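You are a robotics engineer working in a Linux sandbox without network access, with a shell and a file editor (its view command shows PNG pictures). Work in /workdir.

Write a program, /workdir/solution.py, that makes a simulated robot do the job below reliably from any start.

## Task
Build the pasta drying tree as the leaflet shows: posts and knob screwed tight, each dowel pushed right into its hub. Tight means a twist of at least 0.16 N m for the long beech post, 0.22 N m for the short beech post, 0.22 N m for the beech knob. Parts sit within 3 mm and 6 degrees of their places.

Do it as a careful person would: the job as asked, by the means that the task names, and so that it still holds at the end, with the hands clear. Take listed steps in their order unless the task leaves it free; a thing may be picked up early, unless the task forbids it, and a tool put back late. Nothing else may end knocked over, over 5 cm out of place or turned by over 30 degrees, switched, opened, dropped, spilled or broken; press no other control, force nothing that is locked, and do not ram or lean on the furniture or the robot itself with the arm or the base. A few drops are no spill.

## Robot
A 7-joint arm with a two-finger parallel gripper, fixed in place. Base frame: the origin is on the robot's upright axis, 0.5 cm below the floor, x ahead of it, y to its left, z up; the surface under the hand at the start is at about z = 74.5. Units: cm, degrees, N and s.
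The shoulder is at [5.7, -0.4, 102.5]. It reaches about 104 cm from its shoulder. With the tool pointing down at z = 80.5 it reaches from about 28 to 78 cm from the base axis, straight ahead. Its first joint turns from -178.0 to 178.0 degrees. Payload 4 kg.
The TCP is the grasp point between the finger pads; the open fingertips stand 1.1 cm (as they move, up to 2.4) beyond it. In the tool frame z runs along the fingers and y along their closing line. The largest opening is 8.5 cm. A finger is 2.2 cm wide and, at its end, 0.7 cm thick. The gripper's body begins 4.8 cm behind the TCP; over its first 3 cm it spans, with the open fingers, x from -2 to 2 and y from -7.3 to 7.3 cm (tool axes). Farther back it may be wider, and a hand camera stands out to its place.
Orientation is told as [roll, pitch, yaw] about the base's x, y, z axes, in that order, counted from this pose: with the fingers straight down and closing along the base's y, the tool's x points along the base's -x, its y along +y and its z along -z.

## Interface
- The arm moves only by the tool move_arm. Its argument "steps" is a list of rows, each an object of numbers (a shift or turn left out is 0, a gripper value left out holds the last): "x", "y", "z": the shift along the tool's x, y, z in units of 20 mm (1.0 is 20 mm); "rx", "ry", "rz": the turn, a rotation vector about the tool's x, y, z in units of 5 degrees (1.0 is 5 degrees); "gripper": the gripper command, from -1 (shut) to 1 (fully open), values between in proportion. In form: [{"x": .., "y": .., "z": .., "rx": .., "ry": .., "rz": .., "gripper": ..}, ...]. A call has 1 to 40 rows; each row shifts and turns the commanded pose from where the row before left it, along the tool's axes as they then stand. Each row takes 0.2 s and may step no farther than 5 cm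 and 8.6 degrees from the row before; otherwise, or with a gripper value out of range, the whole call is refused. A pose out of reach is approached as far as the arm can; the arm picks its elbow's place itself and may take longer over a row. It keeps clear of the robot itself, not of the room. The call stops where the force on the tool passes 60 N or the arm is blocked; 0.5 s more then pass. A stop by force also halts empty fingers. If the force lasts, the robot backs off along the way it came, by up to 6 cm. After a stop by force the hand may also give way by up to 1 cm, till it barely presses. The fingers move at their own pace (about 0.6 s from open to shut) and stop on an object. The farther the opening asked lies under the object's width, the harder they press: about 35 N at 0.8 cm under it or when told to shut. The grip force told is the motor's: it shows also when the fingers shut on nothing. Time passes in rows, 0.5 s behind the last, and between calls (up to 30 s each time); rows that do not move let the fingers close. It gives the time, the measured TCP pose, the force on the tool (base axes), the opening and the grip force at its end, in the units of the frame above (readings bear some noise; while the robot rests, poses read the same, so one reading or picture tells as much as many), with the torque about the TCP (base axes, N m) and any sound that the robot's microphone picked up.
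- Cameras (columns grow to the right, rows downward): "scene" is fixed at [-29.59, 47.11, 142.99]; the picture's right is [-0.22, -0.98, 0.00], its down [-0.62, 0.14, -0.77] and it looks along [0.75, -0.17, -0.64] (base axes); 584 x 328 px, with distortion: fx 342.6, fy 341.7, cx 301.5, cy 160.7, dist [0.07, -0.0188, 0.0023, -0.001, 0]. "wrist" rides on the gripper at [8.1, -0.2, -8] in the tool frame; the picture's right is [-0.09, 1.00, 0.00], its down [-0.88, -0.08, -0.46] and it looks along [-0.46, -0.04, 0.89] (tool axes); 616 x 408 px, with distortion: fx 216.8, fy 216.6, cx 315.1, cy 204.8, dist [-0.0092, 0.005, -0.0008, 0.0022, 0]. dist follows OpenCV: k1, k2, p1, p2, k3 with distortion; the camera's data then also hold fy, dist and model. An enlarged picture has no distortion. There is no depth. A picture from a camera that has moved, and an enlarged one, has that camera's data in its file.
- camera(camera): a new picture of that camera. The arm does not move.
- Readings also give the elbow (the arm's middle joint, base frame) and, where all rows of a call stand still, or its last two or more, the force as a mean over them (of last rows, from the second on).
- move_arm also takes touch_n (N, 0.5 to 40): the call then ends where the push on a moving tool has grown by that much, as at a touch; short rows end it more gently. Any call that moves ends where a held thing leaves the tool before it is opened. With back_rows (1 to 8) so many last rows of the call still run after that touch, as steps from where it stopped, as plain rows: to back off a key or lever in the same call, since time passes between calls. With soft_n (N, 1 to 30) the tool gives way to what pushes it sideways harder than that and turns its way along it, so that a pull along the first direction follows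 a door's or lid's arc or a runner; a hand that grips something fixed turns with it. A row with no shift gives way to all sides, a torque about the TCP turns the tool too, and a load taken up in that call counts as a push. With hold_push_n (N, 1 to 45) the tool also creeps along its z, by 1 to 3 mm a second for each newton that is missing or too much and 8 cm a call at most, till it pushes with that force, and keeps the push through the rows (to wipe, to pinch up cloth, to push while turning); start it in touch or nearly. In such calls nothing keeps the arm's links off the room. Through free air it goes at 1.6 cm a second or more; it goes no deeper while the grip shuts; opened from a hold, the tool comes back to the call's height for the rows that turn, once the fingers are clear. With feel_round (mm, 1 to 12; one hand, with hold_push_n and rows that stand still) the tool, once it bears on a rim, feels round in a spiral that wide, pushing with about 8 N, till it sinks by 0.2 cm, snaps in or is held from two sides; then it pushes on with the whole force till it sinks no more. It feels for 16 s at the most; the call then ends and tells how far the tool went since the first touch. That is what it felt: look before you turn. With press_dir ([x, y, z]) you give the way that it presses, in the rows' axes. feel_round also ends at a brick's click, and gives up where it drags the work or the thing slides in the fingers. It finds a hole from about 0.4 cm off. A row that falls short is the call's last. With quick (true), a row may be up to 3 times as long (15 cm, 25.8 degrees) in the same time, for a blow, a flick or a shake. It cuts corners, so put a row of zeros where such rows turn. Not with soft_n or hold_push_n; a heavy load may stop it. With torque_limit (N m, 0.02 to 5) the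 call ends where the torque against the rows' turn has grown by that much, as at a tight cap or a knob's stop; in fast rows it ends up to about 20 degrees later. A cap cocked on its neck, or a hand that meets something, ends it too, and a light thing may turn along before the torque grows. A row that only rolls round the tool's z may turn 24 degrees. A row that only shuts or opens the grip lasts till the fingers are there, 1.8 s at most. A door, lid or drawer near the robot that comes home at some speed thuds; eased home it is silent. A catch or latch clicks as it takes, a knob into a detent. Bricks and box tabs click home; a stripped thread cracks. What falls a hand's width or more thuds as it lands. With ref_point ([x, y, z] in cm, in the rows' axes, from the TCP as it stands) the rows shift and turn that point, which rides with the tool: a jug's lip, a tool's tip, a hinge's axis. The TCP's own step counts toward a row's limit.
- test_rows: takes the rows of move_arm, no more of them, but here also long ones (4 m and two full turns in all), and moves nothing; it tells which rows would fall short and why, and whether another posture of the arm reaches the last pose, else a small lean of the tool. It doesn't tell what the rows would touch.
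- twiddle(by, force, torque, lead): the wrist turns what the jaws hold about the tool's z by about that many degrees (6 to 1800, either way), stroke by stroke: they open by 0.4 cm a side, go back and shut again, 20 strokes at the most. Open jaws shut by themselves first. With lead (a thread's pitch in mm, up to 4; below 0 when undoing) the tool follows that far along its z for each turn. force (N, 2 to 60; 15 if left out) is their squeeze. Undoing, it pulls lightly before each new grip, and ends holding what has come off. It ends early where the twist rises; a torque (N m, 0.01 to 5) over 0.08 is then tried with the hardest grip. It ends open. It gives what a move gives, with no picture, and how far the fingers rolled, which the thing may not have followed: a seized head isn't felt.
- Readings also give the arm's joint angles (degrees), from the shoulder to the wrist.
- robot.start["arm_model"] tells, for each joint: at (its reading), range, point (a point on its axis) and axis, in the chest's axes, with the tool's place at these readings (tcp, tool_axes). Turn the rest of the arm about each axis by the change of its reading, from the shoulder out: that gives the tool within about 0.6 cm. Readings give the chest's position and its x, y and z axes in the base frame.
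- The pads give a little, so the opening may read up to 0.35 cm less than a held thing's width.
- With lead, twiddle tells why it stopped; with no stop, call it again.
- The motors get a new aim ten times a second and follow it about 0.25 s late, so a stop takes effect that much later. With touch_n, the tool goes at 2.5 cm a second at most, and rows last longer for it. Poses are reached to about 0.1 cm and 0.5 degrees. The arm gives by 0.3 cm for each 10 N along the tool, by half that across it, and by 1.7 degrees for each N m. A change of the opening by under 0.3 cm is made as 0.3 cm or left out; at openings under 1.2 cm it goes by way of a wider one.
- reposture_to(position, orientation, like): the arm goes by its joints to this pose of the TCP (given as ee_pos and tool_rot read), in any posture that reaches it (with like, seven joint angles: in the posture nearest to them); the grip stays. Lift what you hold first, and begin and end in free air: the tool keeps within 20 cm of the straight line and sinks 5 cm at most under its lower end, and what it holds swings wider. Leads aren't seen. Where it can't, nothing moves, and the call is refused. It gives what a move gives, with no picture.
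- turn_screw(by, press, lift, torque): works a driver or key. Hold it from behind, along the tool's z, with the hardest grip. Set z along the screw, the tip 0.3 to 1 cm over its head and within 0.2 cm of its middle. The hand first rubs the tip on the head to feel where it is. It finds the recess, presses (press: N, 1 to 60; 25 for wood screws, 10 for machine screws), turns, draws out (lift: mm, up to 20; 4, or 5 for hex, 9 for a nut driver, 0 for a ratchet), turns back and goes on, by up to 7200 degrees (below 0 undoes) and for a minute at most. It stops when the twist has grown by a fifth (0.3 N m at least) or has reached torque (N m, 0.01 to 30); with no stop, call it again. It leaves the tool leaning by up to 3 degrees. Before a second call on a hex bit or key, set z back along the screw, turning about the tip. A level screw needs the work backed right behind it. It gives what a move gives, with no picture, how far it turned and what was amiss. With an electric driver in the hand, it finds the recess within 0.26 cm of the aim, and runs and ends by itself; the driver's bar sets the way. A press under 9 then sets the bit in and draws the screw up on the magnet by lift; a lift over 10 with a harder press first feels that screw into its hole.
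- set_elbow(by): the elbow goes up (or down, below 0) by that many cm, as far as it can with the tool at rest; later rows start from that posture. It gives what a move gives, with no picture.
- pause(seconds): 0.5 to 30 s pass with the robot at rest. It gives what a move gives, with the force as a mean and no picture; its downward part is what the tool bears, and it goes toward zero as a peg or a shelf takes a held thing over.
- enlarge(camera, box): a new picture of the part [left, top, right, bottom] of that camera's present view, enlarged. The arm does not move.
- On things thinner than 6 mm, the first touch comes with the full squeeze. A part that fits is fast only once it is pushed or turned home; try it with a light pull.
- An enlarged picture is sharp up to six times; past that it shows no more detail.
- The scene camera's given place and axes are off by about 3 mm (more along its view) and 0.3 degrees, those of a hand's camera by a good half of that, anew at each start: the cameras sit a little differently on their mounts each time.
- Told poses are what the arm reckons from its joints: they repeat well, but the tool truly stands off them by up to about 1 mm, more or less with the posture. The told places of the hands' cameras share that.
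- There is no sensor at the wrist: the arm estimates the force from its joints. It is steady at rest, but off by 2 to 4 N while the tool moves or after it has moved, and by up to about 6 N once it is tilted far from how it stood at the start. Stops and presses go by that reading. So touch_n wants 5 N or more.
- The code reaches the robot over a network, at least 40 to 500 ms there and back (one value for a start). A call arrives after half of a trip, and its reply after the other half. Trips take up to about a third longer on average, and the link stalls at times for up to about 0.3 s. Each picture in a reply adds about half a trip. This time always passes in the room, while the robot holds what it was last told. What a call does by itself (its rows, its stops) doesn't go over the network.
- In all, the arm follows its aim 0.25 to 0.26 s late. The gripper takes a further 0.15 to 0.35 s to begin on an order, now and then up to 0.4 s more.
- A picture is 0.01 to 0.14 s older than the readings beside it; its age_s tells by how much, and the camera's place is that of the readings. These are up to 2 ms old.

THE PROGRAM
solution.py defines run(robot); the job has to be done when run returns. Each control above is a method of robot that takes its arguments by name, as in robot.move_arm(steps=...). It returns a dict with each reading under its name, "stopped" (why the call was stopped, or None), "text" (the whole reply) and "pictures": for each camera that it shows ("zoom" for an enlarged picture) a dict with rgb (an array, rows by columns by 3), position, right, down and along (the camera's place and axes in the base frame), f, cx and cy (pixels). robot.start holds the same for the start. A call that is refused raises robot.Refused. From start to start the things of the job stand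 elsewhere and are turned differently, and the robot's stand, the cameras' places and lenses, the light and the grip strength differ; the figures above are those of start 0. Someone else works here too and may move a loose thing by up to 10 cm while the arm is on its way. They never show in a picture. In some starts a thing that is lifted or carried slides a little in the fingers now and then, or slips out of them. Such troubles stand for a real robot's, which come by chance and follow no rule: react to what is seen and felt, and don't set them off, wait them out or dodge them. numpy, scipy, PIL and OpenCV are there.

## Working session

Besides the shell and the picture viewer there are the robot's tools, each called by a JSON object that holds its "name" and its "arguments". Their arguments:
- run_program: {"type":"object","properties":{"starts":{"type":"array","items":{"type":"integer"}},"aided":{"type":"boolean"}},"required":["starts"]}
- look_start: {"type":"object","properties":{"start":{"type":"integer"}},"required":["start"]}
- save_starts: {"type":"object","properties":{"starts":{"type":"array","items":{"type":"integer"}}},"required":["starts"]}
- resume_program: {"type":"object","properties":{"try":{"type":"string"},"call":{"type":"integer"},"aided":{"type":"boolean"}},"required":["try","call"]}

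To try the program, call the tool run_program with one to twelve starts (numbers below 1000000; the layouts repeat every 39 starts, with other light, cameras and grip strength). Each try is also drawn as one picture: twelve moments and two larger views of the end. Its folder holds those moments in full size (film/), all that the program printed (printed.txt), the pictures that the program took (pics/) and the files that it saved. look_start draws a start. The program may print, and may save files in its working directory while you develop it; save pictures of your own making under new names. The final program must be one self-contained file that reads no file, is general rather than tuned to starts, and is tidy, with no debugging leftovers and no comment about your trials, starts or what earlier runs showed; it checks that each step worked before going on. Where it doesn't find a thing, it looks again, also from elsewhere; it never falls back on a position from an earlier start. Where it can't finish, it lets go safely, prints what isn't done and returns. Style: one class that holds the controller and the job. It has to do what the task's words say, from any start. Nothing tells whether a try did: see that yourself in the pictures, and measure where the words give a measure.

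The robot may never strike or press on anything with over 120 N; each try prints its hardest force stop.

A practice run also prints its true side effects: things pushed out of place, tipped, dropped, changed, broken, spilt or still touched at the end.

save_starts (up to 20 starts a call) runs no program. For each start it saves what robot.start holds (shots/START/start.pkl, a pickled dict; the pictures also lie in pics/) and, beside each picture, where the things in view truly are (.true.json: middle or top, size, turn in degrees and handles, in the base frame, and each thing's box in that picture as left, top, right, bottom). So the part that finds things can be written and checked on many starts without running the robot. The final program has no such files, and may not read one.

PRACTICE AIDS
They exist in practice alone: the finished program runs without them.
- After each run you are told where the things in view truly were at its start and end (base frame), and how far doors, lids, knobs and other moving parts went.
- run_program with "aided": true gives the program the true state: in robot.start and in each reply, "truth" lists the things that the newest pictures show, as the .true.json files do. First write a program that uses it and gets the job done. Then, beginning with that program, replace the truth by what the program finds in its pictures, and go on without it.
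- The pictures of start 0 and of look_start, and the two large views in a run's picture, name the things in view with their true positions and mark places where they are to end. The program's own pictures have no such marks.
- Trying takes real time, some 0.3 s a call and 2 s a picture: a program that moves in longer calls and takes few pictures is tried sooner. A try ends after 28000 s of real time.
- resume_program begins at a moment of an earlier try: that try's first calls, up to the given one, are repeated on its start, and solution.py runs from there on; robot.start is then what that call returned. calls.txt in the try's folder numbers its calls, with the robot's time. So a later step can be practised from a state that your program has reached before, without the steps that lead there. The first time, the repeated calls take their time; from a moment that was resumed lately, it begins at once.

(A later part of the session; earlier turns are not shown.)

```bash
cd /workdir && wc -l dev/main.py && sed -n 1,420p dev/main.py
```

```text
1148 dev/main.py
"""Builds the pasta drying tree.

Every part is a solid of revolution. The hand camera finds the parts by colour in a top-down map
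and then places them exactly by fitting their outlines to the colour edges in its pictures.
Poses are 4 x 4 matrices in the base frame (cm); a part's origin is its foot, its z is its axis.
"""
from types import SimpleNamespace as Record

import cv2
import numpy as np
from numpy.linalg import inv, norm
from scipy import ndimage
from scipy.spatial.transform import Rotation

X, Y, Z = np.eye(3)
HIDDEN, TABLE, GREY, WOOD, RED, GREEN = range(6)


def post_profile(length):
    return [(0, 1.9), (1.6, 1.9), (2.6, 1.3), (length - 1.4, 1.3), (length - 0.6, 1.7), (length, 1.7)]


def rod_profile(length, radius, chamfer):
    return [(0, radius - chamfer), (chamfer, radius), (length - chamfer, radius), (length, radius - chamfer)]


def shape(colour, profile, stud=0.0, holes=0, thread=0.0, grips=()):
    """A kind of part at nominal size.

    profile: (height, radius) corners. thread: how far the part has to be screwed down.
    grips: (height, the hand's slant from square toward the part's top), the handiest first.
    """
    return Record(colour=colour, profile=np.array([(0, 0), *profile, (profile[-1][0], 0)], float),
                  stud=stud, holes=holes, thread=thread, grips=grips)


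SHAPES = {
    "base": shape(GREY, rod_profile(2.2, 8.48, 0.1), stud=1.2),
    "green hub": shape(GREEN, rod_profile(2.8, 2.94, 0.1), holes=5, grips=[(1.9, 90), (1.6, 20)]),
    "red hub": shape(RED, rod_profile(2.8, 2.94, 0.1), holes=6, grips=[(1.9, 90), (1.6, 20)]),
    "long post": shape(WOOD, post_profile(12.5), stud=3.8, thread=0.4,
                       grips=[(12.2, 90), (6.8, 30), (6.8, 22), (6.8, 14)]),
    "short post": shape(WOOD, post_profile(7.5), stud=3.8, thread=0.4,
                        grips=[(7.2, 90), (4.35, 30), (4.35, 22), (4.35, 14)]),
    "long dowel": shape(WOOD, rod_profile(16.5, 0.6, 0.12),
                        grips=[(7, 6), (5.7, 0), (7, 12), (5.7, -6), (9.5, 16), (9.5, 22)]),
    "short dowel": shape(WOOD, rod_profile(11.5, 0.6, 0.12), grips=[(6.9, 10), (6.9, 6), (6.9, 16), (6.9, 22)]),
    "knob": shape(WOOD, [(0, 1.4), (1.35, 1.4), (2.15, 1.95), (2.95, 2.1), (3.85, 1.75), (4.25, 1.05), (4.35, 0.6)],
                  thread=0.85, grips=[(2.9, 90), (2.9, 45), (2.9, 30), (2.9, 15)]),
}
TRUNK = ("long post", "green hub", "short post", "red hub", "knob")
BRANCHES = (("short dowel", "green hub"), ("long dowel", "red hub"))
HOLE_RADIUS, HOLE_DEPTH, RACK_HEIGHT = 0.7, 1.8, 2.0
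THREAD_LEAD, TIGHT = 1.25, 0.33

UPPER_ARM, FOREARM, HAND = 42.08, 31.43, 30.95
REACH = 72.2
MAP_CELL, MAP_CELLS = 0.3, 450
WIDE_OPEN = 8.5
ATTEMPTS = 5


def new_part(kind, pose):
    return Record(identity=object(), kind=kind, pose=pose, holes=0)


def shift(vector):
    vector = np.asarray(vector, float)
    pose = np.tile(np.eye(4), vector.shape[:-1] + (1, 1))
    pose[..., :3, 3] = vector
    return pose


def turn(axis, degrees=1.0):
    vector = np.multiply.outer(np.asarray(degrees, float), axis)
    pose = shift(np.zeros_like(vector))
    matrices = Rotation.from_rotvec(vector.reshape(-1, 3), degrees=True).as_matrix()
    pose[..., :3, :3] = matrices.reshape(vector.shape + (3,))
    return pose


def turning(pose):
    """The rotation vector of a pose, in degrees."""
    return Rotation.from_matrix(pose[..., :3, :3]).as_rotvec(degrees=True)


def apply(pose, points):
    if np.ndim(points) == 1:
        return pose[..., :3, :3] @ points + pose[..., :3, 3]
    return points @ pose[..., :3, :3].swapaxes(-1, -2) + pose[..., None, :3, 3]


def unit(vectors):
    return vectors / np.maximum(norm(vectors, axis=-1, keepdims=True), 1e-9)


def bearing(vector):
    return np.degrees(np.arctan2(vector[..., 1], vector[..., 0]))


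def excess(value, limit):
    return np.maximum(value - limit, 0)


def fingertip(opening):
    """How far the fingertips stand beyond the TCP."""
    return 2.4 - 1.3 * (max(opening, 0) / 8.5) ** 2.4


def gaps(points, cylinders):
    """Signed distances from points to cylinders given as rows of foot, axis, length and radius."""
    foot, axis, length, radius = cylinders[:, :3], cylinders[:, 3:6], cylinders[:, 6], cylinders[:, 7]
    along = points @ axis.T - (foot * axis).sum(1)
    squared = (points ** 2).sum(-1, keepdims=True) - 2 * points @ foot.T + (foot ** 2).sum(1)
    beside = np.sqrt(excess(squared, along ** 2)) - radius
    beyond = np.maximum(-along, along - length)
    return np.hypot(excess(beside, 0), excess(beyond, 0)) + np.minimum(np.maximum(beside, beyond), 0)


def paced(poses_at, pace):
    """Rows along a path (a function of 0..1), at most pace cm each, that start and end gently."""
    fine = np.linspace(0, 1, 30)
    poses = poses_at(fine)
    steps = inv(poses[:-1]) @ poses[1:]
    effort = np.cumsum(np.maximum(norm(steps[:, :3, 3], axis=1) / pace, norm(turning(steps), axis=1) / 7) + 1e-6)
    count = int(np.ceil(effort[-1])) + 2
    speed = np.minimum(np.minimum(np.arange(1, count + 1), np.arange(count, 0, -1)), 3)
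    return poses_at(np.interp(np.cumsum(speed) / speed.sum() * effort[-1], np.r_[0, effort], fine))


class TreeBuilder:
    """The arm's controller, its vision and the job. A step that goes wrong raises RuntimeError."""

    def __init__(self, robot):
        self.robot = robot
        start = robot.start
        points = np.array(start["arm_model"]["point"])
        self.shoulder = np.array(start["chest position"]) + [*points[0, :2], points[1, 2]]
        self.held = self.in_hand = None
        self.read(start)
        self.aim = self.tool
        self.lens = start["pictures"]["wrist"]
        self.mount = inv(self.tool) @ self.camera_pose(self.lens)
        self.mount_error = np.eye(4)
        self.neutral = np.array([0.02, -0.03])
        self.scale = 1.0
        self.table = 74.5
        self.ahead = bearing(self.tool[:3, 3] - self.shoulder)
        self.tree = []
        self.loose = []
        self.racks = []
        self.walls = np.empty((0, 8))
        self.ground = None
        self.branches = {}

    # ---------------------------------------------------------------- parts

    def profile(self, kind):
        return SHAPES[kind].profile.T * self.scale

    def size(self, kind):
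        """Length, radius and stud length."""
        heights, radii = self.profile(kind)
        return heights[-1], radii.max(), SHAPES[kind].stud * self.scale

    def middle(self, part):
        return apply(part.pose, self.size(part.kind)[0] / 2 * Z)

    def mounted(self, kind):
        return next((part for part in self.tree if part.kind == kind), None)

    def top(self, part):
        return apply(part.pose, self.size(part.kind)[0] * Z)

    def girth(self, kind, height):
        heights, radii = self.profile(kind)
        return np.interp(height, heights[1:-1], radii[1:-1], left=0, right=0)

    def cylinders(self, parts):
        rows = []
        for part in parts:
            length, radius, stud = self.size(part.kind)
            rows.append([*part.pose[:3, 3], *part.pose[:3, 2], length, radius])
            if stud:
                rows.append([*apply(part.pose, length * Z), *part.pose[:3, 2], stud, 0.4])
        return np.reshape(rows, (-1, 8))

    def balls(self, kind):
        """Spheres (centre, radius) along a part's axis that roughly fill it."""
        length, radius, stud = self.size(kind)
        inset = min(radius, length / 2)
        body = np.linspace(inset, length - inset, int(length / 1.2) + 1)
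        return np.array([(0, 0, h, radius) for h in body] + [(0, 0, length + h, 0.4) for h in np.arange(0.5, stud)])

    def lying(self, kind, spot, heading, floor):
        """The pose in which a part rests on its side with its middle over spot."""
        heights, radii = self.profile(kind)
        fine = np.linspace(0, heights[-1], 50)
        balance = np.average(fine, weights=self.girth(kind, fine) ** 2)
        tilts = np.radians(np.arange(-15, 15, 0.1))[:, None]
        lifts = (radii * np.cos(tilts) - (heights - balance) * np.sin(tilts)).max(1)
        tilt = tilts[lifts.argmin(), 0]
        level = floor + lifts.min() + (heights[-1] / 2 - balance) * np.sin(tilt)
        return (shift([*spot[:2], level]) @ turn(Z, heading) @ turn(Y, 90 - np.degrees(tilt))
                @ shift(-heights[-1] / 2 * Z))

    def socket(self, hub, hole, out=0.0):
        """The pose of a dowel that is so far short of home in a hole; its x points up."""
        length, radius, _ = self.size(hub.kind)
        return (hub.pose @ turn(Z, hole * 360 / SHAPES[hub.kind].holes)
                @ shift([radius - HOLE_DEPTH * self.scale + out, 0, length / 2]) @ turn(Y, 90) @ turn(Z, 180))

    # ---------------------------------------------------------------- arm model

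    def wrist(self, poses):
        return poses[..., :3, 3] - HAND * poses[..., :3, 2] - self.shoulder

    def joints(self, poses):
        """Joint angles with the elbow straight up."""
        wrist = self.wrist(poses)
        span = norm(wrist, axis=-1)
        elbow = np.arccos(np.clip((span ** 2 - UPPER_ARM ** 2 - FOREARM ** 2) / (2 * UPPER_ARM * FOREARM), -1, 1))
        lift = np.arccos(wrist[..., 2] / span) - np.arctan2(FOREARM * np.sin(elbow), UPPER_ARM + FOREARM * np.cos(elbow))
        swing, lift, elbow = bearing(wrist), np.degrees(lift), np.degrees(elbow)
        hand = turn(Y, -lift - elbow) @ turn(Z, -swing) @ poses
        bend = np.degrees(np.arccos(np.clip(hand[..., 2, 2], -1, 1)))
        return np.stack([swing, lift, 0 * lift, elbow, -bearing(hand[..., :3, 2]), bend, bearing(hand[..., 2, :3])], -1)

    def pose_at(self, joints):
        swing, lift, _, elbow, twist, bend, roll = joints.T
        return (shift(self.shoulder) @ turn(Z, swing) @ turn(Y, lift) @ shift(UPPER_ARM * Z) @ turn(Y, elbow)
                @ shift(FOREARM * Z) @ turn(Z, -twist) @ turn(Y, bend) @ shift(HAND * Z) @ turn(Z, 180 - roll))

    def strain(self, poses):
        """A cost that is small in easy postures and above 1 where the arm cannot follow."""
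        span = norm(self.wrist(poses), axis=-1)
        twist, bend, roll = np.moveaxis(np.abs(self.joints(poses))[..., 4:], -1, 0)
        roll_limit = np.interp(span, [58, 70], [180, 166])
        hard = (4 * excess(span, REACH) + excess(29, span) + excess(bend, 112) / 2 + excess(8, bend) / 4
                + excess(twist, 125) / 10 + excess(roll, roll_limit) / 2)
        return hard + excess(span, 66) / 60 + excess(25, bend) / 100 + excess(roll, 90) / 400 + roll / 4000

    def within_reach(self, pose):
        """The pose, drawn level toward the shoulder as far as the arm's length demands."""
        wrist = self.wrist(pose)
        allowed = np.sqrt(max(REACH ** 2 - wrist[2] ** 2, 100))
        return shift(-unit(wrist * [1, 1, 0]) * excess(norm(wrist[:2]), allowed)) @ pose

    def hand_balls(self, opening):
        """Spheres (centre, radius) in the tool frame that fill the hand and what it holds."""
        half, tip = opening / 2, fingertip(opening)
        side = np.array([(0.75, half + 0.35, tip - 0.35, 0.35), (-0.75, half + 0.35, tip - 0.35, 0.35),
                         (0, half + 0.7, tip - 2, 1), (0, half + 1.2, tip - 3.8, 1.3), (0, half + 1.6, tip - 5.5, 1.7),
                         (0, 3.6 + opening / 5, -6.5, 2), (0, 1.5, -7, 2.2), (5.8, 3.3, -15, 2.2)])
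        centre = [(0, 0, -h, 3.8) for h in (11, 13, 15, 18, 21, 24)] + [(0, 0, -28, 4.8), (0, 0, -32, 4.8)]
        fittings = [(8.4, 0, -9.8, 2.3), (5.8, 0, -14.5, 2.4), (-4.1, 0, -9.5, 1.4), (-4.1, 0, -11.5, 1.4)]
        balls = np.vstack([side, side * [1, -1, 1, 1], centre, fittings])
        if self.held:
            load = self.balls(self.held.kind)
            balls = np.vstack([balls, np.column_stack([apply(self.in_hand, load[:, :3]), load[:, 3]])])
        return balls

    def clearances(self, poses, opening, ignore=None):
        """For each pose, the hand's distance from each obstacle."""
        parts = [part for part in self.tree + self.loose if part is not ignore]
        fixtures = [[0, 0, self.table - 50, *Z, 50, 300], [*self.shoulder[:2], 0, *Z, self.shoulder[2] + 6, 11]]
        obstacles = np.vstack([self.cylinders(parts), fixtures, self.walls])
        balls = self.hand_balls(opening)
        return np.array([(gaps(apply(pose, balls[:, :3]), obstacles) - balls[:, 3:]).min(0) for pose in poses])

    def crowding(self, pose, opening, ignore):
        """A cost that is small where the hand has room and above 1 where it would hit something."""
        room = self.clearances([pose], opening, ignore)
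        return (6 * excess(0.15, room) + 0.04 * excess(2, room) ** 2).sum()

    # ---------------------------------------------------------------- motion

    def read(self, reply):
        pose = shift(reply["ee_pos"])
        pose[:3, :3] = Rotation.from_euler("xyz", reply["tool_rot"], degrees=True).as_matrix()
        self.place_tool(pose @ turn(Y, 180))
        self.angles = np.array(reply["joint angles"])
        self.opening = reply["gripper_width"]
        return reply

    def place_tool(self, pose):
        self.tool = pose
        if self.held:
            self.held.pose = pose @ self.in_hand

    def command(self, name, **arguments):
        """A control that moves the arm by itself, so that the commanded pose has to be read anew."""
        reply = self.read(getattr(self.robot, name)(**arguments))
        self.aim = self.tool
        return reply

    def follow(self, poses, **options):
        """Moves through the poses, one row each; tells whether the last was reached without a stop."""
        for first in range(0, len(poses), 40):
            chunk = np.array([self.aim, *poses[first:first + 40]])
            steps = inv(chunk[:-1]) @ chunk[1:]
            rows = np.column_stack([steps[:, :3, 3] / 2, turning(steps) / 5]).tolist()
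            reply = self.command("move_arm", steps=[dict(zip(("x", "y", "z", "rx", "ry", "rz"), row)) for row in rows],
                                 **options)
            if self.held and (self.opening < 0.4 or "left the tool" in reply["text"]):
                kind, self.held = self.held.kind, None
                raise RuntimeError(f"the {kind} slipped out of the fingers")
            if reply["stopped"] or "out of reach" in reply["text"]:
                return False
            self.aim = chunk[-1]
        return True

    def glide(self, goal, pace=1.5, **options):
        """Moves in a straight line."""
        start, step = self.aim, inv(self.aim) @ goal
        line = paced(lambda s: start @ shift(np.outer(s, step[:3, 3])) @ turn(turning(step), s), pace)
        return self.follow(line, **options)

    def trim(self, goal):
        """Takes out what the measured pose still lacks of a goal close by."""
        self.aim = self.tool
        self.glide(goal, 0.5)

    def route(self, goal):
        """Rows to the goal that keep clear of everything known, going over or round it where needed."""
        def legs(stops, pace):
            joints = [self.joints(pose) for pose in stops]
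            for angles, near in zip(joints, (self.angles, joints[0], joints[3])):
                angles[6] += 360 * np.round((near[6] - angles[6]) / 360)
            return np.concatenate([paced(lambda s: self.pose_at(a + np.outer(s, b - a)), pace)
                                   for a, b in zip(joints, joints[1:]) if np.abs(b - a).max() > 0.2] + [[goal]])

        wanted = np.minimum(self.clearances([self.aim, goal], self.opening).min(0), 2.5) - 0.2
        low, high = max(self.aim[2, 3], goal[2, 3]), self.table + 46
        chance = np.random.default_rng(0)
        best = (np.inf, None)
        for trial in range(80):
            ends = [self.aim, goal]
            if trial:
                level = min(low + 4 * (trial - 1), high) if trial < 10 else low + chance.random() * (high - low)
                spread = 0 if trial < 10 else 7
                ends = [self.within_reach(shift([*chance.normal(0, spread, 2), level - end[2, 3]]) @ end) for end in ends]
            stops = [self.aim, *ends, goal]
            poses = legs(stops, 2.0)
            lack = (excess(wanted, self.clearances(poses, self.opening)).max()
                    + excess(self.joints(poses)[:, 5].max(), 116) / 10)
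            best = min(best, (lack, stops), key=lambda option: option[0])
            if lack < 0.01 * trial + 0.01:
                break
        if best[0] > 1.8:
            raise RuntimeError("there is no clear way for the arm")
        return legs(best[1], 3.5)

    def travel(self, goal):
        if abs(self.angles[2]) > 35 and abs(self.angles[6]) < 130:
            self.command("set_elbow", by=20)
        if not self.follow(self.route(self.within_reach(goal))):
            raise RuntimeError("the arm was stopped on its way")
        drift = inv(self.aim) @ self.tool
        self.aim = self.aim @ shift(0.7 * drift[:3, 3]) @ turn(turning(drift), 0.5)

    def grip(self, opening):
        if abs(opening - self.opening) > 0.2:
            self.read(self.robot.move_arm(steps=[{"gripper": float(np.clip(opening / 4.25 - 1, -1, 1))}]))

    def back_off(self, distance):
        self.glide(self.within_reach(self.aim @ shift(-distance * Z)))

    # ---------------------------------------------------------------- pictures

    @staticmethod
    def camera_pose(picture):
        pose = shift(picture["position"])
        axes = np.column_stack([picture["right"], picture["down"], picture["along"]])
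        pose[:3, :3] = Rotation.from_matrix(axes).as_matrix()
        return pose

    def picture(self, centre=None, radius=None):
        """A view from the hand camera with its pixels sorted by colour, enlarged round centre if given."""
        frame = np.array(self.lens["rgb"].shape[1::-1], float)
        half, spot = frame / 2, frame / 2
        if centre is not None:
            ray = apply(inv(self.tool @ self.mount @ self.mount_error), centre)
            span = self.lens["f"] * radius * norm(ray) / ray[2] ** 2
            half = np.clip(span, 20, half)
            spot = np.clip(ray[:2] / ray[2] * self.lens["f"] + [self.lens["cx"], self.lens["cy"]], half, frame - half)
        box = np.clip([spot - half, spot + half], 0, frame).ravel().tolist()
        return self.view(self.robot.enlarge(camera="wrist", box=box)["pictures"]["zoom"])

    def view(self, picture):
        view = Record(pose=self.camera_pose(picture), f=picture["f"], centre=np.array([picture["cx"], picture["cy"]]),
                      rgb=cv2.GaussianBlur(picture["rgb"].astype(np.float32), (0, 0), 0.7))
        self.place_tool(view.pose @ inv(self.mount))
        view.tint = np.log((view.rgb[..., ::2] + 8) / (view.rgb[..., 1:2] + 8))
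        red, blue = np.moveaxis(view.tint - self.neutral, -1, 0)
        hue, strength = np.degrees(np.arctan2(blue, red)) % 360, np.hypot(red, blue)
        labels = np.select([strength < 0.11, (hue > 75) & (hue < 168), (hue >= 168) & (hue < 255),
                            red > np.where(blue > -0.1, 0.2 - 1.8 * blue, 0.34 - 0.42 * blue)],
                           [GREY, TABLE, GREEN, RED], WOOD)
        colourless = (strength < 0.13) | (strength * view.rgb.max(2) < 12)
        hand = ndimage.binary_opening(self.hand_mask(view) & colourless, iterations=2)
        view.labels = np.where(hand, HIDDEN, labels).astype(np.uint8)
        return view

    def hand_mask(self, view):
        """The pixels that may show the fingers or the palm."""
        half, tip = self.opening / 2, fingertip(self.opening)
        slabs = [[(1.4, half - 0.3, half + 1.1, tip + 0.4), (1.5, half - 0.3, half + 2, tip - 4)],
                 [(2.3, half - 0.3, half + 3.2, tip - 3.4), (2.3, 0.3, 7.3, -7)],
                 [(2.4, -4, 4, -4.8), (3.5, -4, 4, -7.5)]]
        mask = np.zeros(view.rgb.shape[:2], np.uint8)
        for slab in slabs:
            for side in (1, -1):
                corners = np.array([(x, side * y, z) for wide, *ys, z in slab for x in (wide, -wide) for y in ys])
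                pixels = self.project(view, apply(self.tool, corners))
                cv2.fillConvexPoly(mask, cv2.convexHull(pixels.astype(np.int32)), 1)
        return mask > 0

    def eye(self, view):
        return (view.pose @ self.mount_error)[:3, 3]
```

```bash
cd /workdir && sed -n 420,790p dev/main.py
```

```text
        return (view.pose @ self.mount_error)[:3, 3]

    def project(self, view, points):
        rays = apply(inv(view.pose @ self.mount_error), points)
        return (rays[..., :2] / np.maximum(rays[..., 2:], 0.5) * view.f + view.centre).astype(np.float32)

    def labels_at(self, view, points):
        return cv2.remap(view.labels, self.project(view, points), None, cv2.INTER_NEAREST, borderValue=HIDDEN)

    def colours_at(self, view, points):
        return cv2.remap(view.rgb, self.project(view, points), None, cv2.INTER_LINEAR, borderMode=cv2.BORDER_REPLICATE)

    # ---------------------------------------------------------------- outline fitting

    def outline(self, part, eye, spacing):
        """Points on a part's visible contour and hole rims, with the directions that lead off its colour."""
        heights, radii = self.profile(part.kind)
        local_eye = apply(inv(part.pose), eye)
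        lengths = np.hypot(np.diff(heights), np.diff(radii))
        outward, upward = np.diff(heights) / lengths, -np.diff(radii) / lengths
        facing = outward * radii[1:] - upward * (local_eye[2] - heights[1:])
        limb = np.arccos(np.clip(facing / np.maximum(outward * norm(local_eye[:2]), 1e-6), -1, 1))
        # The contour runs up each face at its limb angle and round each rim to the next face's angle.
        knots = [np.repeat(heights, 2)[1:-1], np.repeat(radii, 2)[1:-1], *np.repeat([limb, outward, upward], 2, 1)]
        runs = np.zeros(len(knots[0]))
        runs[1::2], runs[2::2] = lengths * (np.sin(limb) > 1e-3), radii[1:-1] * np.abs(np.diff(limb))
        marks = np.cumsum(runs + 1e-9)
        stations = np.arange(spacing / 2, marks[-1], spacing) + [[0], [1e-4]]
        height, radius, angle, out, up = (np.tile(np.interp(stations, marks, knot), 2) for knot in knots)
        angle = angle * np.repeat([1, -1], stations.shape[1]) + np.radians(bearing(local_eye))
        spoke = np.stack([np.cos(angle), np.sin(angle), 0 * angle], -1)
        points, onward = spoke * radius[..., None] + height[..., None] * Z
        normals = unit(np.cross(points - local_eye, onward - points))
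        normals *= np.sign((normals * (spoke * out[..., None] + up[..., None] * Z)[0]).sum(1))[:, None]
        probes = (points + 0.06 * normals)[:, None] + unit(points - local_eye)[:, None] * np.arange(-9, 9, 0.3)[:, None]
        free = (norm(probes[..., :2], axis=-1) >= self.girth(part.kind, probes[..., 2])).all(1)
        points, normals = points[free], normals[free]
        for hole in range(part.holes):
            frame = turn(Z, hole * 360 / part.holes) @ shift(heights[-1] / 2 * Z)
            if unit(apply(inv(frame), local_eye) - radii.max() * X)[0] > 0.35:
                angle = np.linspace(0, 2 * np.pi, 48, endpoint=False)
                across, above = HOLE_RADIUS * self.scale * np.array([np.cos(angle), np.sin(angle)])
                rim = apply(frame, np.column_stack([np.sqrt(radii.max() ** 2 - across ** 2), across, above]))
                inward = unit(np.cross(np.roll(rim, -1, 0) - np.roll(rim, 1, 0), rim - local_eye))
                points, normals = np.vstack([points, rim]), np.vstack([normals, inward])
        points, normals = apply(part.pose, points), normals @ part.pose[:3, :3].T
        seen = self.in_sight(points, eye, part)
        return points[seen], normals[seen]

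    def in_sight(self, points, eye, owner):
        """Which points of a part are hidden neither by the tree, by the part in the hand nor by its own stud."""
        others = self.cylinders([part for part in [*self.tree[1:], self.held] if part and part is not owner])
        others = np.vstack([others, self.cylinders([owner])[1:]])
        probes = points[:, None] + unit(eye - points)[:, None] * np.geomspace(0.4, 25, 30)[:, None]
        return (gaps(probes, others) > 0).all((1, 2))

    def edges(self, part, view, reach):
        """Looks up to reach cm to both sides of the outline for the edge of the part's colour."""
        eye = self.eye(view)
        pixel = norm(self.middle(part) - eye) / view.f
        points, normals = self.outline(part, eye, max(1.2 * pixel, self.size(part.kind)[1] / 30, 0.1))
        if not len(points):
            points, normals = np.array([eye + Z]), np.array([X])
        reach = max(reach, 2 * pixel)
        step = max(pixel / 2, reach / 30, 0.01)
        count = int(reach / step) + 6
        offsets = np.arange(-count, count + 1) * step
        probes = points[:, None] + normals[:, None] * offsets[:, None]
        labels = self.labels_at(view, probes)
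        own = labels == SHAPES[part.kind].colour
        window = np.r_[np.full(5, 0.2), np.zeros(6)]
        passage = (ndimage.correlate1d(1.0 * own, window, mode="nearest")
                   * ndimage.correlate1d(1.0 * (~own & (labels != HIDDEN)), window[::-1], mode="nearest"))
        passage = ndimage.maximum_filter1d(passage * (passage > 0.6), 5) * (np.abs(offsets) <= reach)
        colours = self.colours_at(view, probes)
        slope = norm(ndimage.gaussian_filter1d(colours - 0.7 * colours.mean(2, keepdims=True), 1, 1, order=1), axis=2)
        merit = passage * slope / (1 + (offsets / reach) ** 2)
        found = merit.max(1) > 0
        seen = found | (labels[:, count - 4:count + 5] != HIDDEN).all(1)
        return Record(points=points, normals=normals, misses=offsets[merit.argmax(1)], found=found, seen=seen,
                      blended=own[:, count - 4:count + 5].all(1), pixel=pixel)

    def fit(self, part, views, reach, slack, basis=None, calibrate=False):
        """Moves the part's pose till its outline lies on the edges, and tells how well it then agrees.

        slack holds the expected errors along (cm) and about (degrees) the axes of basis.
        With calibrate, the parts' common scale and the camera's place on its mount are fitted too.
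        """
        basis = shift(self.middle(part)) if basis is None else basis
        slack = np.r_[slack, np.multiply(calibrate, [0.05, 0.15, 0.15, 0.25, 0.17, 0.17, 0.17])]
        total = np.zeros(13)

        def leverage(points, normals, frame):
            moments = np.radians(np.cross(points - frame[:3, 3], normals))
            return np.hstack([normals @ frame[:3, :3], moments @ frame[:3, :3]])

        for width in (reach, *np.geomspace(reach, 0.1, 5)):
            rows = []
            for view in views:
                edge = self.edges(part, view, width)
                points, normals = edge.points[edge.found], edge.normals[edge.found]
                noise = (0.15 * width + 0.4 * edge.pixel) * np.sqrt(max(len(points) / (4 if calibrate else 20), 1))
                rows.append(np.column_stack([
                    leverage(points, normals, basis), (normals * (points - part.pose[:3, 3])).sum(1),
                    -leverage(points, normals, view.pose @ self.mount_error), edge.misses[edge.found],
                    np.tile([noise, max(width / 3, 0.7 * edge.pixel)], (len(points), 1))]))
            rows = np.vstack(rows)
            slopes, (misses, noise, tolerance) = rows[:, :13] * slack, rows[:, 13:].T
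            step = np.zeros(13)
            for _ in range(4):
                weights = 1 / (noise * (1 + ((misses - slopes @ step) / tolerance) ** 2)) ** 2
                trust = 1 / (1 + ((total + step) / 2) ** 2)
                step = np.linalg.solve(slopes.T * weights @ slopes + np.diag(trust),
                                       slopes.T * weights @ misses - trust * total)
            total += step
            step = step * slack
            part.pose = basis @ shift(step[:3]) @ turn(step[3:6]) @ inv(basis) @ part.pose
            self.scale *= 1 + step[6]
            self.mount_error = self.mount_error @ shift(step[7:10]) @ turn(step[10:])
        return self.agreement(part, views)

    def agreement(self, part, views):
        """From 0 to 1, how much of the outline in sight lies on edges; the part's two ends count extra."""
        edges = [self.edges(part, view, 0.15) for view in views]
        hits = np.concatenate([np.where(e.blended, 0.5, e.found * np.exp(-(e.misses / (0.06 + 1.2 * e.pixel)) ** 2))[e.seen]
                               for e in edges])
        lengthwise = np.concatenate([e.normals[e.seen] for e in edges]) @ part.pose[:3, 2]
        if len(hits) < 15:
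            return 0.0
        ends = [hits[end].mean() for end in (lengthwise > 0.6, lengthwise < -0.6) if end.sum() > 2]
        return 0.75 * hits.mean() + 0.25 * min(ends + [hits.mean()])

    # ---------------------------------------------------------------- finding things

    def chart(self, views):
        """A top-down map of the work area: for each colour, its share of the views of each cell."""
        centre = apply(shift(self.shoulder) @ turn(Z, self.ahead), 50 * X)
        corner = np.r_[centre[:2] - MAP_CELL * MAP_CELLS / 2, self.table + RACK_HEIGHT * self.scale]
        cells = corner + MAP_CELL * np.dstack([*np.indices((MAP_CELLS,) * 2), np.zeros((MAP_CELLS,) * 2)])
        shares = np.zeros((6, MAP_CELLS, MAP_CELLS), np.float32)
        for view in views:
            steepness = unit(self.eye(view) - cells)[..., 2] ** 6
            shares += (self.labels_at(view, cells) == np.arange(6)[:, None, None]) * steepness
        shares[HIDDEN] = 1e-5
        return Record(cells=cells, shares=shares / shares.sum(0))

    def sightings(self, kind, chart, upright):
        """Poses at which the map shows a patch of the part's colour and shape, the likeliest first."""
        heights, radii = self.profile(kind)
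        backdrop = chart.shares[TABLE].copy()
        if self.tree and kind != "base":
            backdrop += chart.shares[GREY] * (gaps(chart.cells, self.cylinders(self.tree[:1]))[..., 0] < 1)
        own = chart.shares[SHAPES[kind].colour]
        half = int((max(heights[-1] / 2, radii.max()) + 3) / MAP_CELL)
        u, v = np.mgrid[-half:half + 1, -half:half + 1] * MAP_CELL
        headings = [0] if upright else np.arange(0, 180, 180 / int(2 * heights[-1] + 4))
        scores = []
        for angle in np.radians(headings):
            along, across = u * np.cos(angle) + v * np.sin(angle), v * np.cos(angle) - u * np.sin(angle)
            girth = self.girth(kind, along + heights[-1] / 2)
            body = np.hypot(u, v) < radii.max() if upright else np.abs(across) < girth
            distance = ndimage.distance_transform_edt(~body) * MAP_CELL - radii.max() / 8
            ring = (distance > 0.25) & (distance < 1.2)
            scores.append(cv2.filter2D(own, -1, body / body.sum()) * cv2.filter2D(backdrop, -1, ring / ring.sum()))
        best, heading = np.max(scores, 0), np.take(headings, np.argmax(scores, 0))
        peaks = np.argwhere((best > 0.25) & (best == ndimage.maximum_filter(best, 9)))
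        peaks = sorted(map(tuple, peaks), key=lambda peak: -best[peak])[:30 if "dowel" in kind else 4]
        if upright:
            return [shift([*chart.cells[peak][:2], self.table]) for peak in peaks]
        floor = self.table + (RACK_HEIGHT * self.scale - radii.max() if "dowel" in kind else 0)
        return [self.lying(kind, chart.cells[peak], heading[peak] + flip, floor)
                for peak in peaks for flip in ((0,) if np.allclose(radii, radii[::-1]) else (0, 180))]

    def likeness(self, part, views):
        """From 0 to 1, whether a post has its stud where it should, and a dowel is not a rack's notched rail."""
        length, _, stud = self.size(part.kind)
        if stud:
            line = apply(part.pose, np.outer(np.linspace(0.4, 0.9, 8) * stud + length, Z))[None]
            return 1 - 0.25 * np.mean([self.labels_at(view, line) == TABLE for view in views])
        if "dowel" in part.kind:
            line = apply(part.pose, np.outer(np.linspace(0.1, 0.9, 40) * length, Z))[None]
            evenness = []
            for view in views:
                shades = self.colours_at(view, line).sum(2)[self.labels_at(view, line) != HIDDEN]
                if len(shades) > 20:
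                    evenness.append(np.percentile(shades, 15) / np.percentile(shades, 85))
            return np.interp(max(evenness, default=0), [0.65, 0.85], [0.5, 1])
        return 1.0

    def find_parts(self, chart, views):
        """Finds all the parts that are neither in the tree nor in the hand."""
        known = self.tree + [self.held] * bool(self.held)
        candidates = []
        for kind in list(SHAPES)[1:]:
            if self.missing(kind, known):
                for upright in (False,) if "dowel" in kind else (False, True):
                    for pose in self.sightings(kind, chart, upright):
                        resting, propped = new_part(kind, pose), new_part(kind, pose)
                        merit = self.fit(resting, views, 0.9, [0.5, 0.5, 0.05, 0, 0, 5]) * self.likeness(resting, views)
                        candidates.append((merit, resting))
                        if 0.25 < merit < 0.75:
                            tilt = 0 if upright else 5
                            merit = self.fit(propped, views, 1.2, [0.5, 0.5, 1, tilt, tilt, 5])
                            candidates.append((merit * self.likeness(propped, views) - 0.07, propped))
        found = []
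        for merit, part in sorted(candidates, key=lambda candidate: -candidate[0]):
            core = apply(part.pose, self.balls(part.kind)[:, :3])
            overlap = (gaps(core, self.cylinders(known + found)) < 0.3).any(1).mean()
            sunk = core[:, 2].min() < self.table
            if merit > 0.55 and overlap < 0.3 and not sunk and self.missing(part.kind, known + found):
                found.append(part)
        return found

    @staticmethod
    def missing(kind, parts):
        wanted = {dowel: SHAPES[hub].holes for dowel, hub in BRANCHES}.get(kind, 1)
        return wanted - sum(part.kind == kind for part in parts)

    def find_base(self, chart, views, calibrate=False):
        before = self.scale, self.mount_error
        for pose in self.sightings("base", chart, True):
            base = new_part("base", pose)
            if self.fit(base, views, 2.0, [1, 1, 0.7 * calibrate, 0, 0, 0], calibrate=calibrate) > 0.45:
                if abs(self.scale - 1) < 0.2:
                    return base
            self.scale, self.mount_error = before
        return None

    def map_room(self, chart):
        """Notes where the table top is, and takes its far borders for walls."""
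        blue = ndimage.binary_opening(chart.shares[TABLE] > 0.5, iterations=3)
        near_blue = ndimage.distance_transform_edt(~blue) * MAP_CELL < 11
        inland = ndimage.distance_transform_edt(near_blue) * MAP_CELL - 11
        self.ground = Record(cells=chart.cells[::5, ::5].reshape(-1, 3), inland=inland[::5, ::5].ravel())
        walls = []
        for heading in self.ahead + np.arange(-70, 70, 2.5):
            ray = apply(shift(self.shoulder) @ turn(Z, heading), np.outer(np.arange(30, 100, 0.5), X))
            index = ((ray - chart.cells[0, 0])[:, :2] / MAP_CELL).T
            depth = ndimage.map_coordinates(inland, index, order=0)
            seen = ndimage.map_coordinates(chart.shares[HIDDEN], index, order=0, cval=1) < 0.5
            beyond = seen & (depth < -1) & (np.maximum.accumulate(depth) > 8)
            if beyond.any():
                walls.append([*ray[beyond.argmax(), :2], 0, *Z, 200, 0])
        self.walls = np.reshape(walls, (-1, 8))

    def lookout(self, heading):
        lean = np.degrees(np.arcsin(-self.mount[0, 2])) - 7
        return (shift([*self.shoulder[:2], self.table + 41]) @ turn(Z, heading) @ shift(54 * X)
                @ turn(Y, -lean) @ turn(X, 180))

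    def above(self, point, height, spin=0):
        """The tool pointing down over a point, turned by spin from the arm's own direction."""
        return shift(point + height * Z) @ turn(Z, bearing(point - self.shoulder) + spin) @ turn(X, 180)

    def survey(self, offset=0):
        """Looks over the table from high above and takes stock of the parts."""
        headings = self.ahead + offset + np.array([-26, 0, 26])
        views = []
        for heading in headings[::-1] if bearing(self.aim[:3, 3] - self.shoulder) > self.ahead else headings:
            self.travel(self.lookout(heading))
            views.append(self.picture())
        chart = self.chart(views)
        self.map_room(chart)
        base = self.find_base(chart, views)
        if base and norm(self.top(base) - self.top(self.tree[0])) > 0.7:
            self.shift_tree(self.top(base) - self.top(self.tree[0]))
        self.loose = self.find_parts(chart, views)
        self.racks += [new_part(part.kind, part.pose) for part in self.loose if "dowel" in part.kind]

    def shift_tree(self, vector):
        for part in self.tree:
            part.pose = shift(vector * [1, 1, 0]) @ part.pose

    def portrait(self, part):
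        length, radius, _ = self.size(part.kind)
        return self.picture(self.middle(part), np.hypot(length / 2, radius) + 1.5)

    def look_at(self, part, doubt):
        """Measures anew a part whose place is known to within about doubt cm."""
        before = part.pose
        tilt = 0 if part.pose[2, 2] > 0.99 else 2 * doubt
        slack = [doubt, doubt, doubt / 4, tilt, tilt, 4 * tilt]
        if self.fit(part, [self.portrait(part)], 0.5 + 1.5 * doubt, slack) < 0.55:
            part.pose = before
            raise RuntimeError(f"the {part.kind} is not where it was")
        if part in self.tree:
            measured = part.pose
            self.shift_tree((measured - before)[:3, 3])
            part.pose = measured

    def look_at_held(self, views=None):
        """Measures how the held part sits in the fingers."""
        merit = self.fit(self.held, views or [self.portrait(self.held)], 1.0, [0.1, 0.03, 0.1, 0.3, 1, 0.3], self.tool)
        if merit < 0.5:
            raise RuntimeError(f"the {self.held.kind} sits badly in the fingers")
        self.in_hand = inv(self.tool) @ self.held.pose

    # ---------------------------------------------------------------- taking and putting down

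    def grasp(self, kind, height, slant):
        """The tool's pose in a part's frame, the width that the fingers meet there, and their opening before."""
        width = 2 * self.girth(kind, height * self.scale)
        pose = shift(height * self.scale * Z) @ turn(Y, -90 - slant) @ shift(-1.15 * (slant < 90) * Z)
        return Record(pose=pose, width=width, opening=min(width + (1.3 if "dowel" in kind else 2.2), WIDE_OPEN))

    def off_table(self, tools, grasp):
        """The tool poses, drawn back as far as the fingertips need to clear the table."""
        corners = [(x, y * (grasp.opening / 2 + 0.7), fingertip(grasp.width)) for x in (-1.1, 1.1) for y in (-1, 1)]
        lack = excess(self.table + 0.15, apply(tools, np.array(corners))[..., 2].min(-1))
        return tools @ shift(np.multiply.outer(lack / np.minimum(tools[..., 2, 2], -0.3), Z))

    def best_hold(self, poses, grasp, ignore=None):
        """The easiest of all the ways to hold a part that has one of the poses."""
        spins = np.arange(0, 360, 5)
        tools = np.concatenate([pose @ turn(Z, bearing(pose[2]) + spins) @ grasp.pose for pose in poses])
        raised = self.off_table(tools, grasp)
        shallow = norm((raised - tools)[:, :3, 3], axis=1)
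        costs = 2 * tools[:, 2, 1] ** 2 + 0.2 * shallow + 10 * excess(shallow, 1) + self.strain(raised)
        for index in np.argsort(costs)[:60]:
            costs[index] += self.crowding(raised[index], grasp.opening, ignore) - 1000
        best = costs.argmin()
        return Record(cost=costs[best] + 1000, tool=raised[best], pose=poses[best // len(spins)])

    def plan_move(self, part, grasps, goals):
        """The grasp that suits both the part as it lies and a goal, with its tool pose; None if there is none."""
        poses, plans = [part.pose], []
        if not SHAPES[part.kind].thread:
            poses.append(part.pose @ shift(self.size(part.kind)[0] * Z) @ turn(X, 180))
        for rank, grasp in enumerate(grasps):
            here, there = self.best_hold(poses, grasp, part), self.best_hold(goals, grasp, part)
            if max(here.cost, there.cost) < 1.5:
                cost = here.cost + there.cost + 0.06 * rank
                plans.append(Record(cost=cost, grasp=grasp, tool=here.tool, pose=here.pose))
        return min(plans, key=lambda plan: plan.cost, default=None)

    def carrying(self, goals):
        """The easiest way to hold the part in the hand at one of the goals."""
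        return self.best_hold(goals, Record(pose=inv(self.in_hand), width=self.opening, opening=self.opening + 1))

    def aligned(self, tool, goal):
        """The pose next to tool in which the held part has the foot and the axis of goal."""
        held = tool @ self.in_hand
        swing = turn(np.degrees(np.cross(held[:3, 2], goal[:3, 2])))
        return shift(goal[:3, 3]) @ swing @ shift(-held[:3, 3]) @ tool

    def reach_round(self, part, grasp, tool):
        """Brings the open fingers round a part, making sure on the way that it has stayed in its place."""
        local = inv(part.pose) @ tool
        self.travel(tool @ shift(-8 * Z))
        self.grip(WIDE_OPEN)
        self.look_at(part, 0.4)
        self.grip(grasp.opening)
        tool = self.off_table(part.pose @ local, grasp)
        self.trim(tool @ shift(-6 * Z))
        if not self.glide(tool, 0.5, touch_n=10) and norm((self.tool - tool)[:3, 3]) > 0.4:
            raise RuntimeError(f"the fingers met something on their way to the {part.kind}")

    def take(self, part, plan):
        part.pose = plan.pose
        self.reach_round(part, plan.grasp, plan.tool)
        self.look_at(part, 0.1)
        self.grip(0)
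        if abs(self.opening + 0.1 - plan.grasp.width) > 0.45:
            self.grip(plan.grasp.opening)
            raise RuntimeError(f"the fingers missed the {part.kind}")
        local = inv(self.tool) @ part.pose
        self.in_hand = shift(local[:3, 3] * [1, 0, 1]) @ turn(Y, bearing(local[[2, 0], 2]))
        self.held = part
        self.loose.remove(part)
        self.glide(self.within_reach(shift(4.5 * Z) @ self.aim), 1.0)
```

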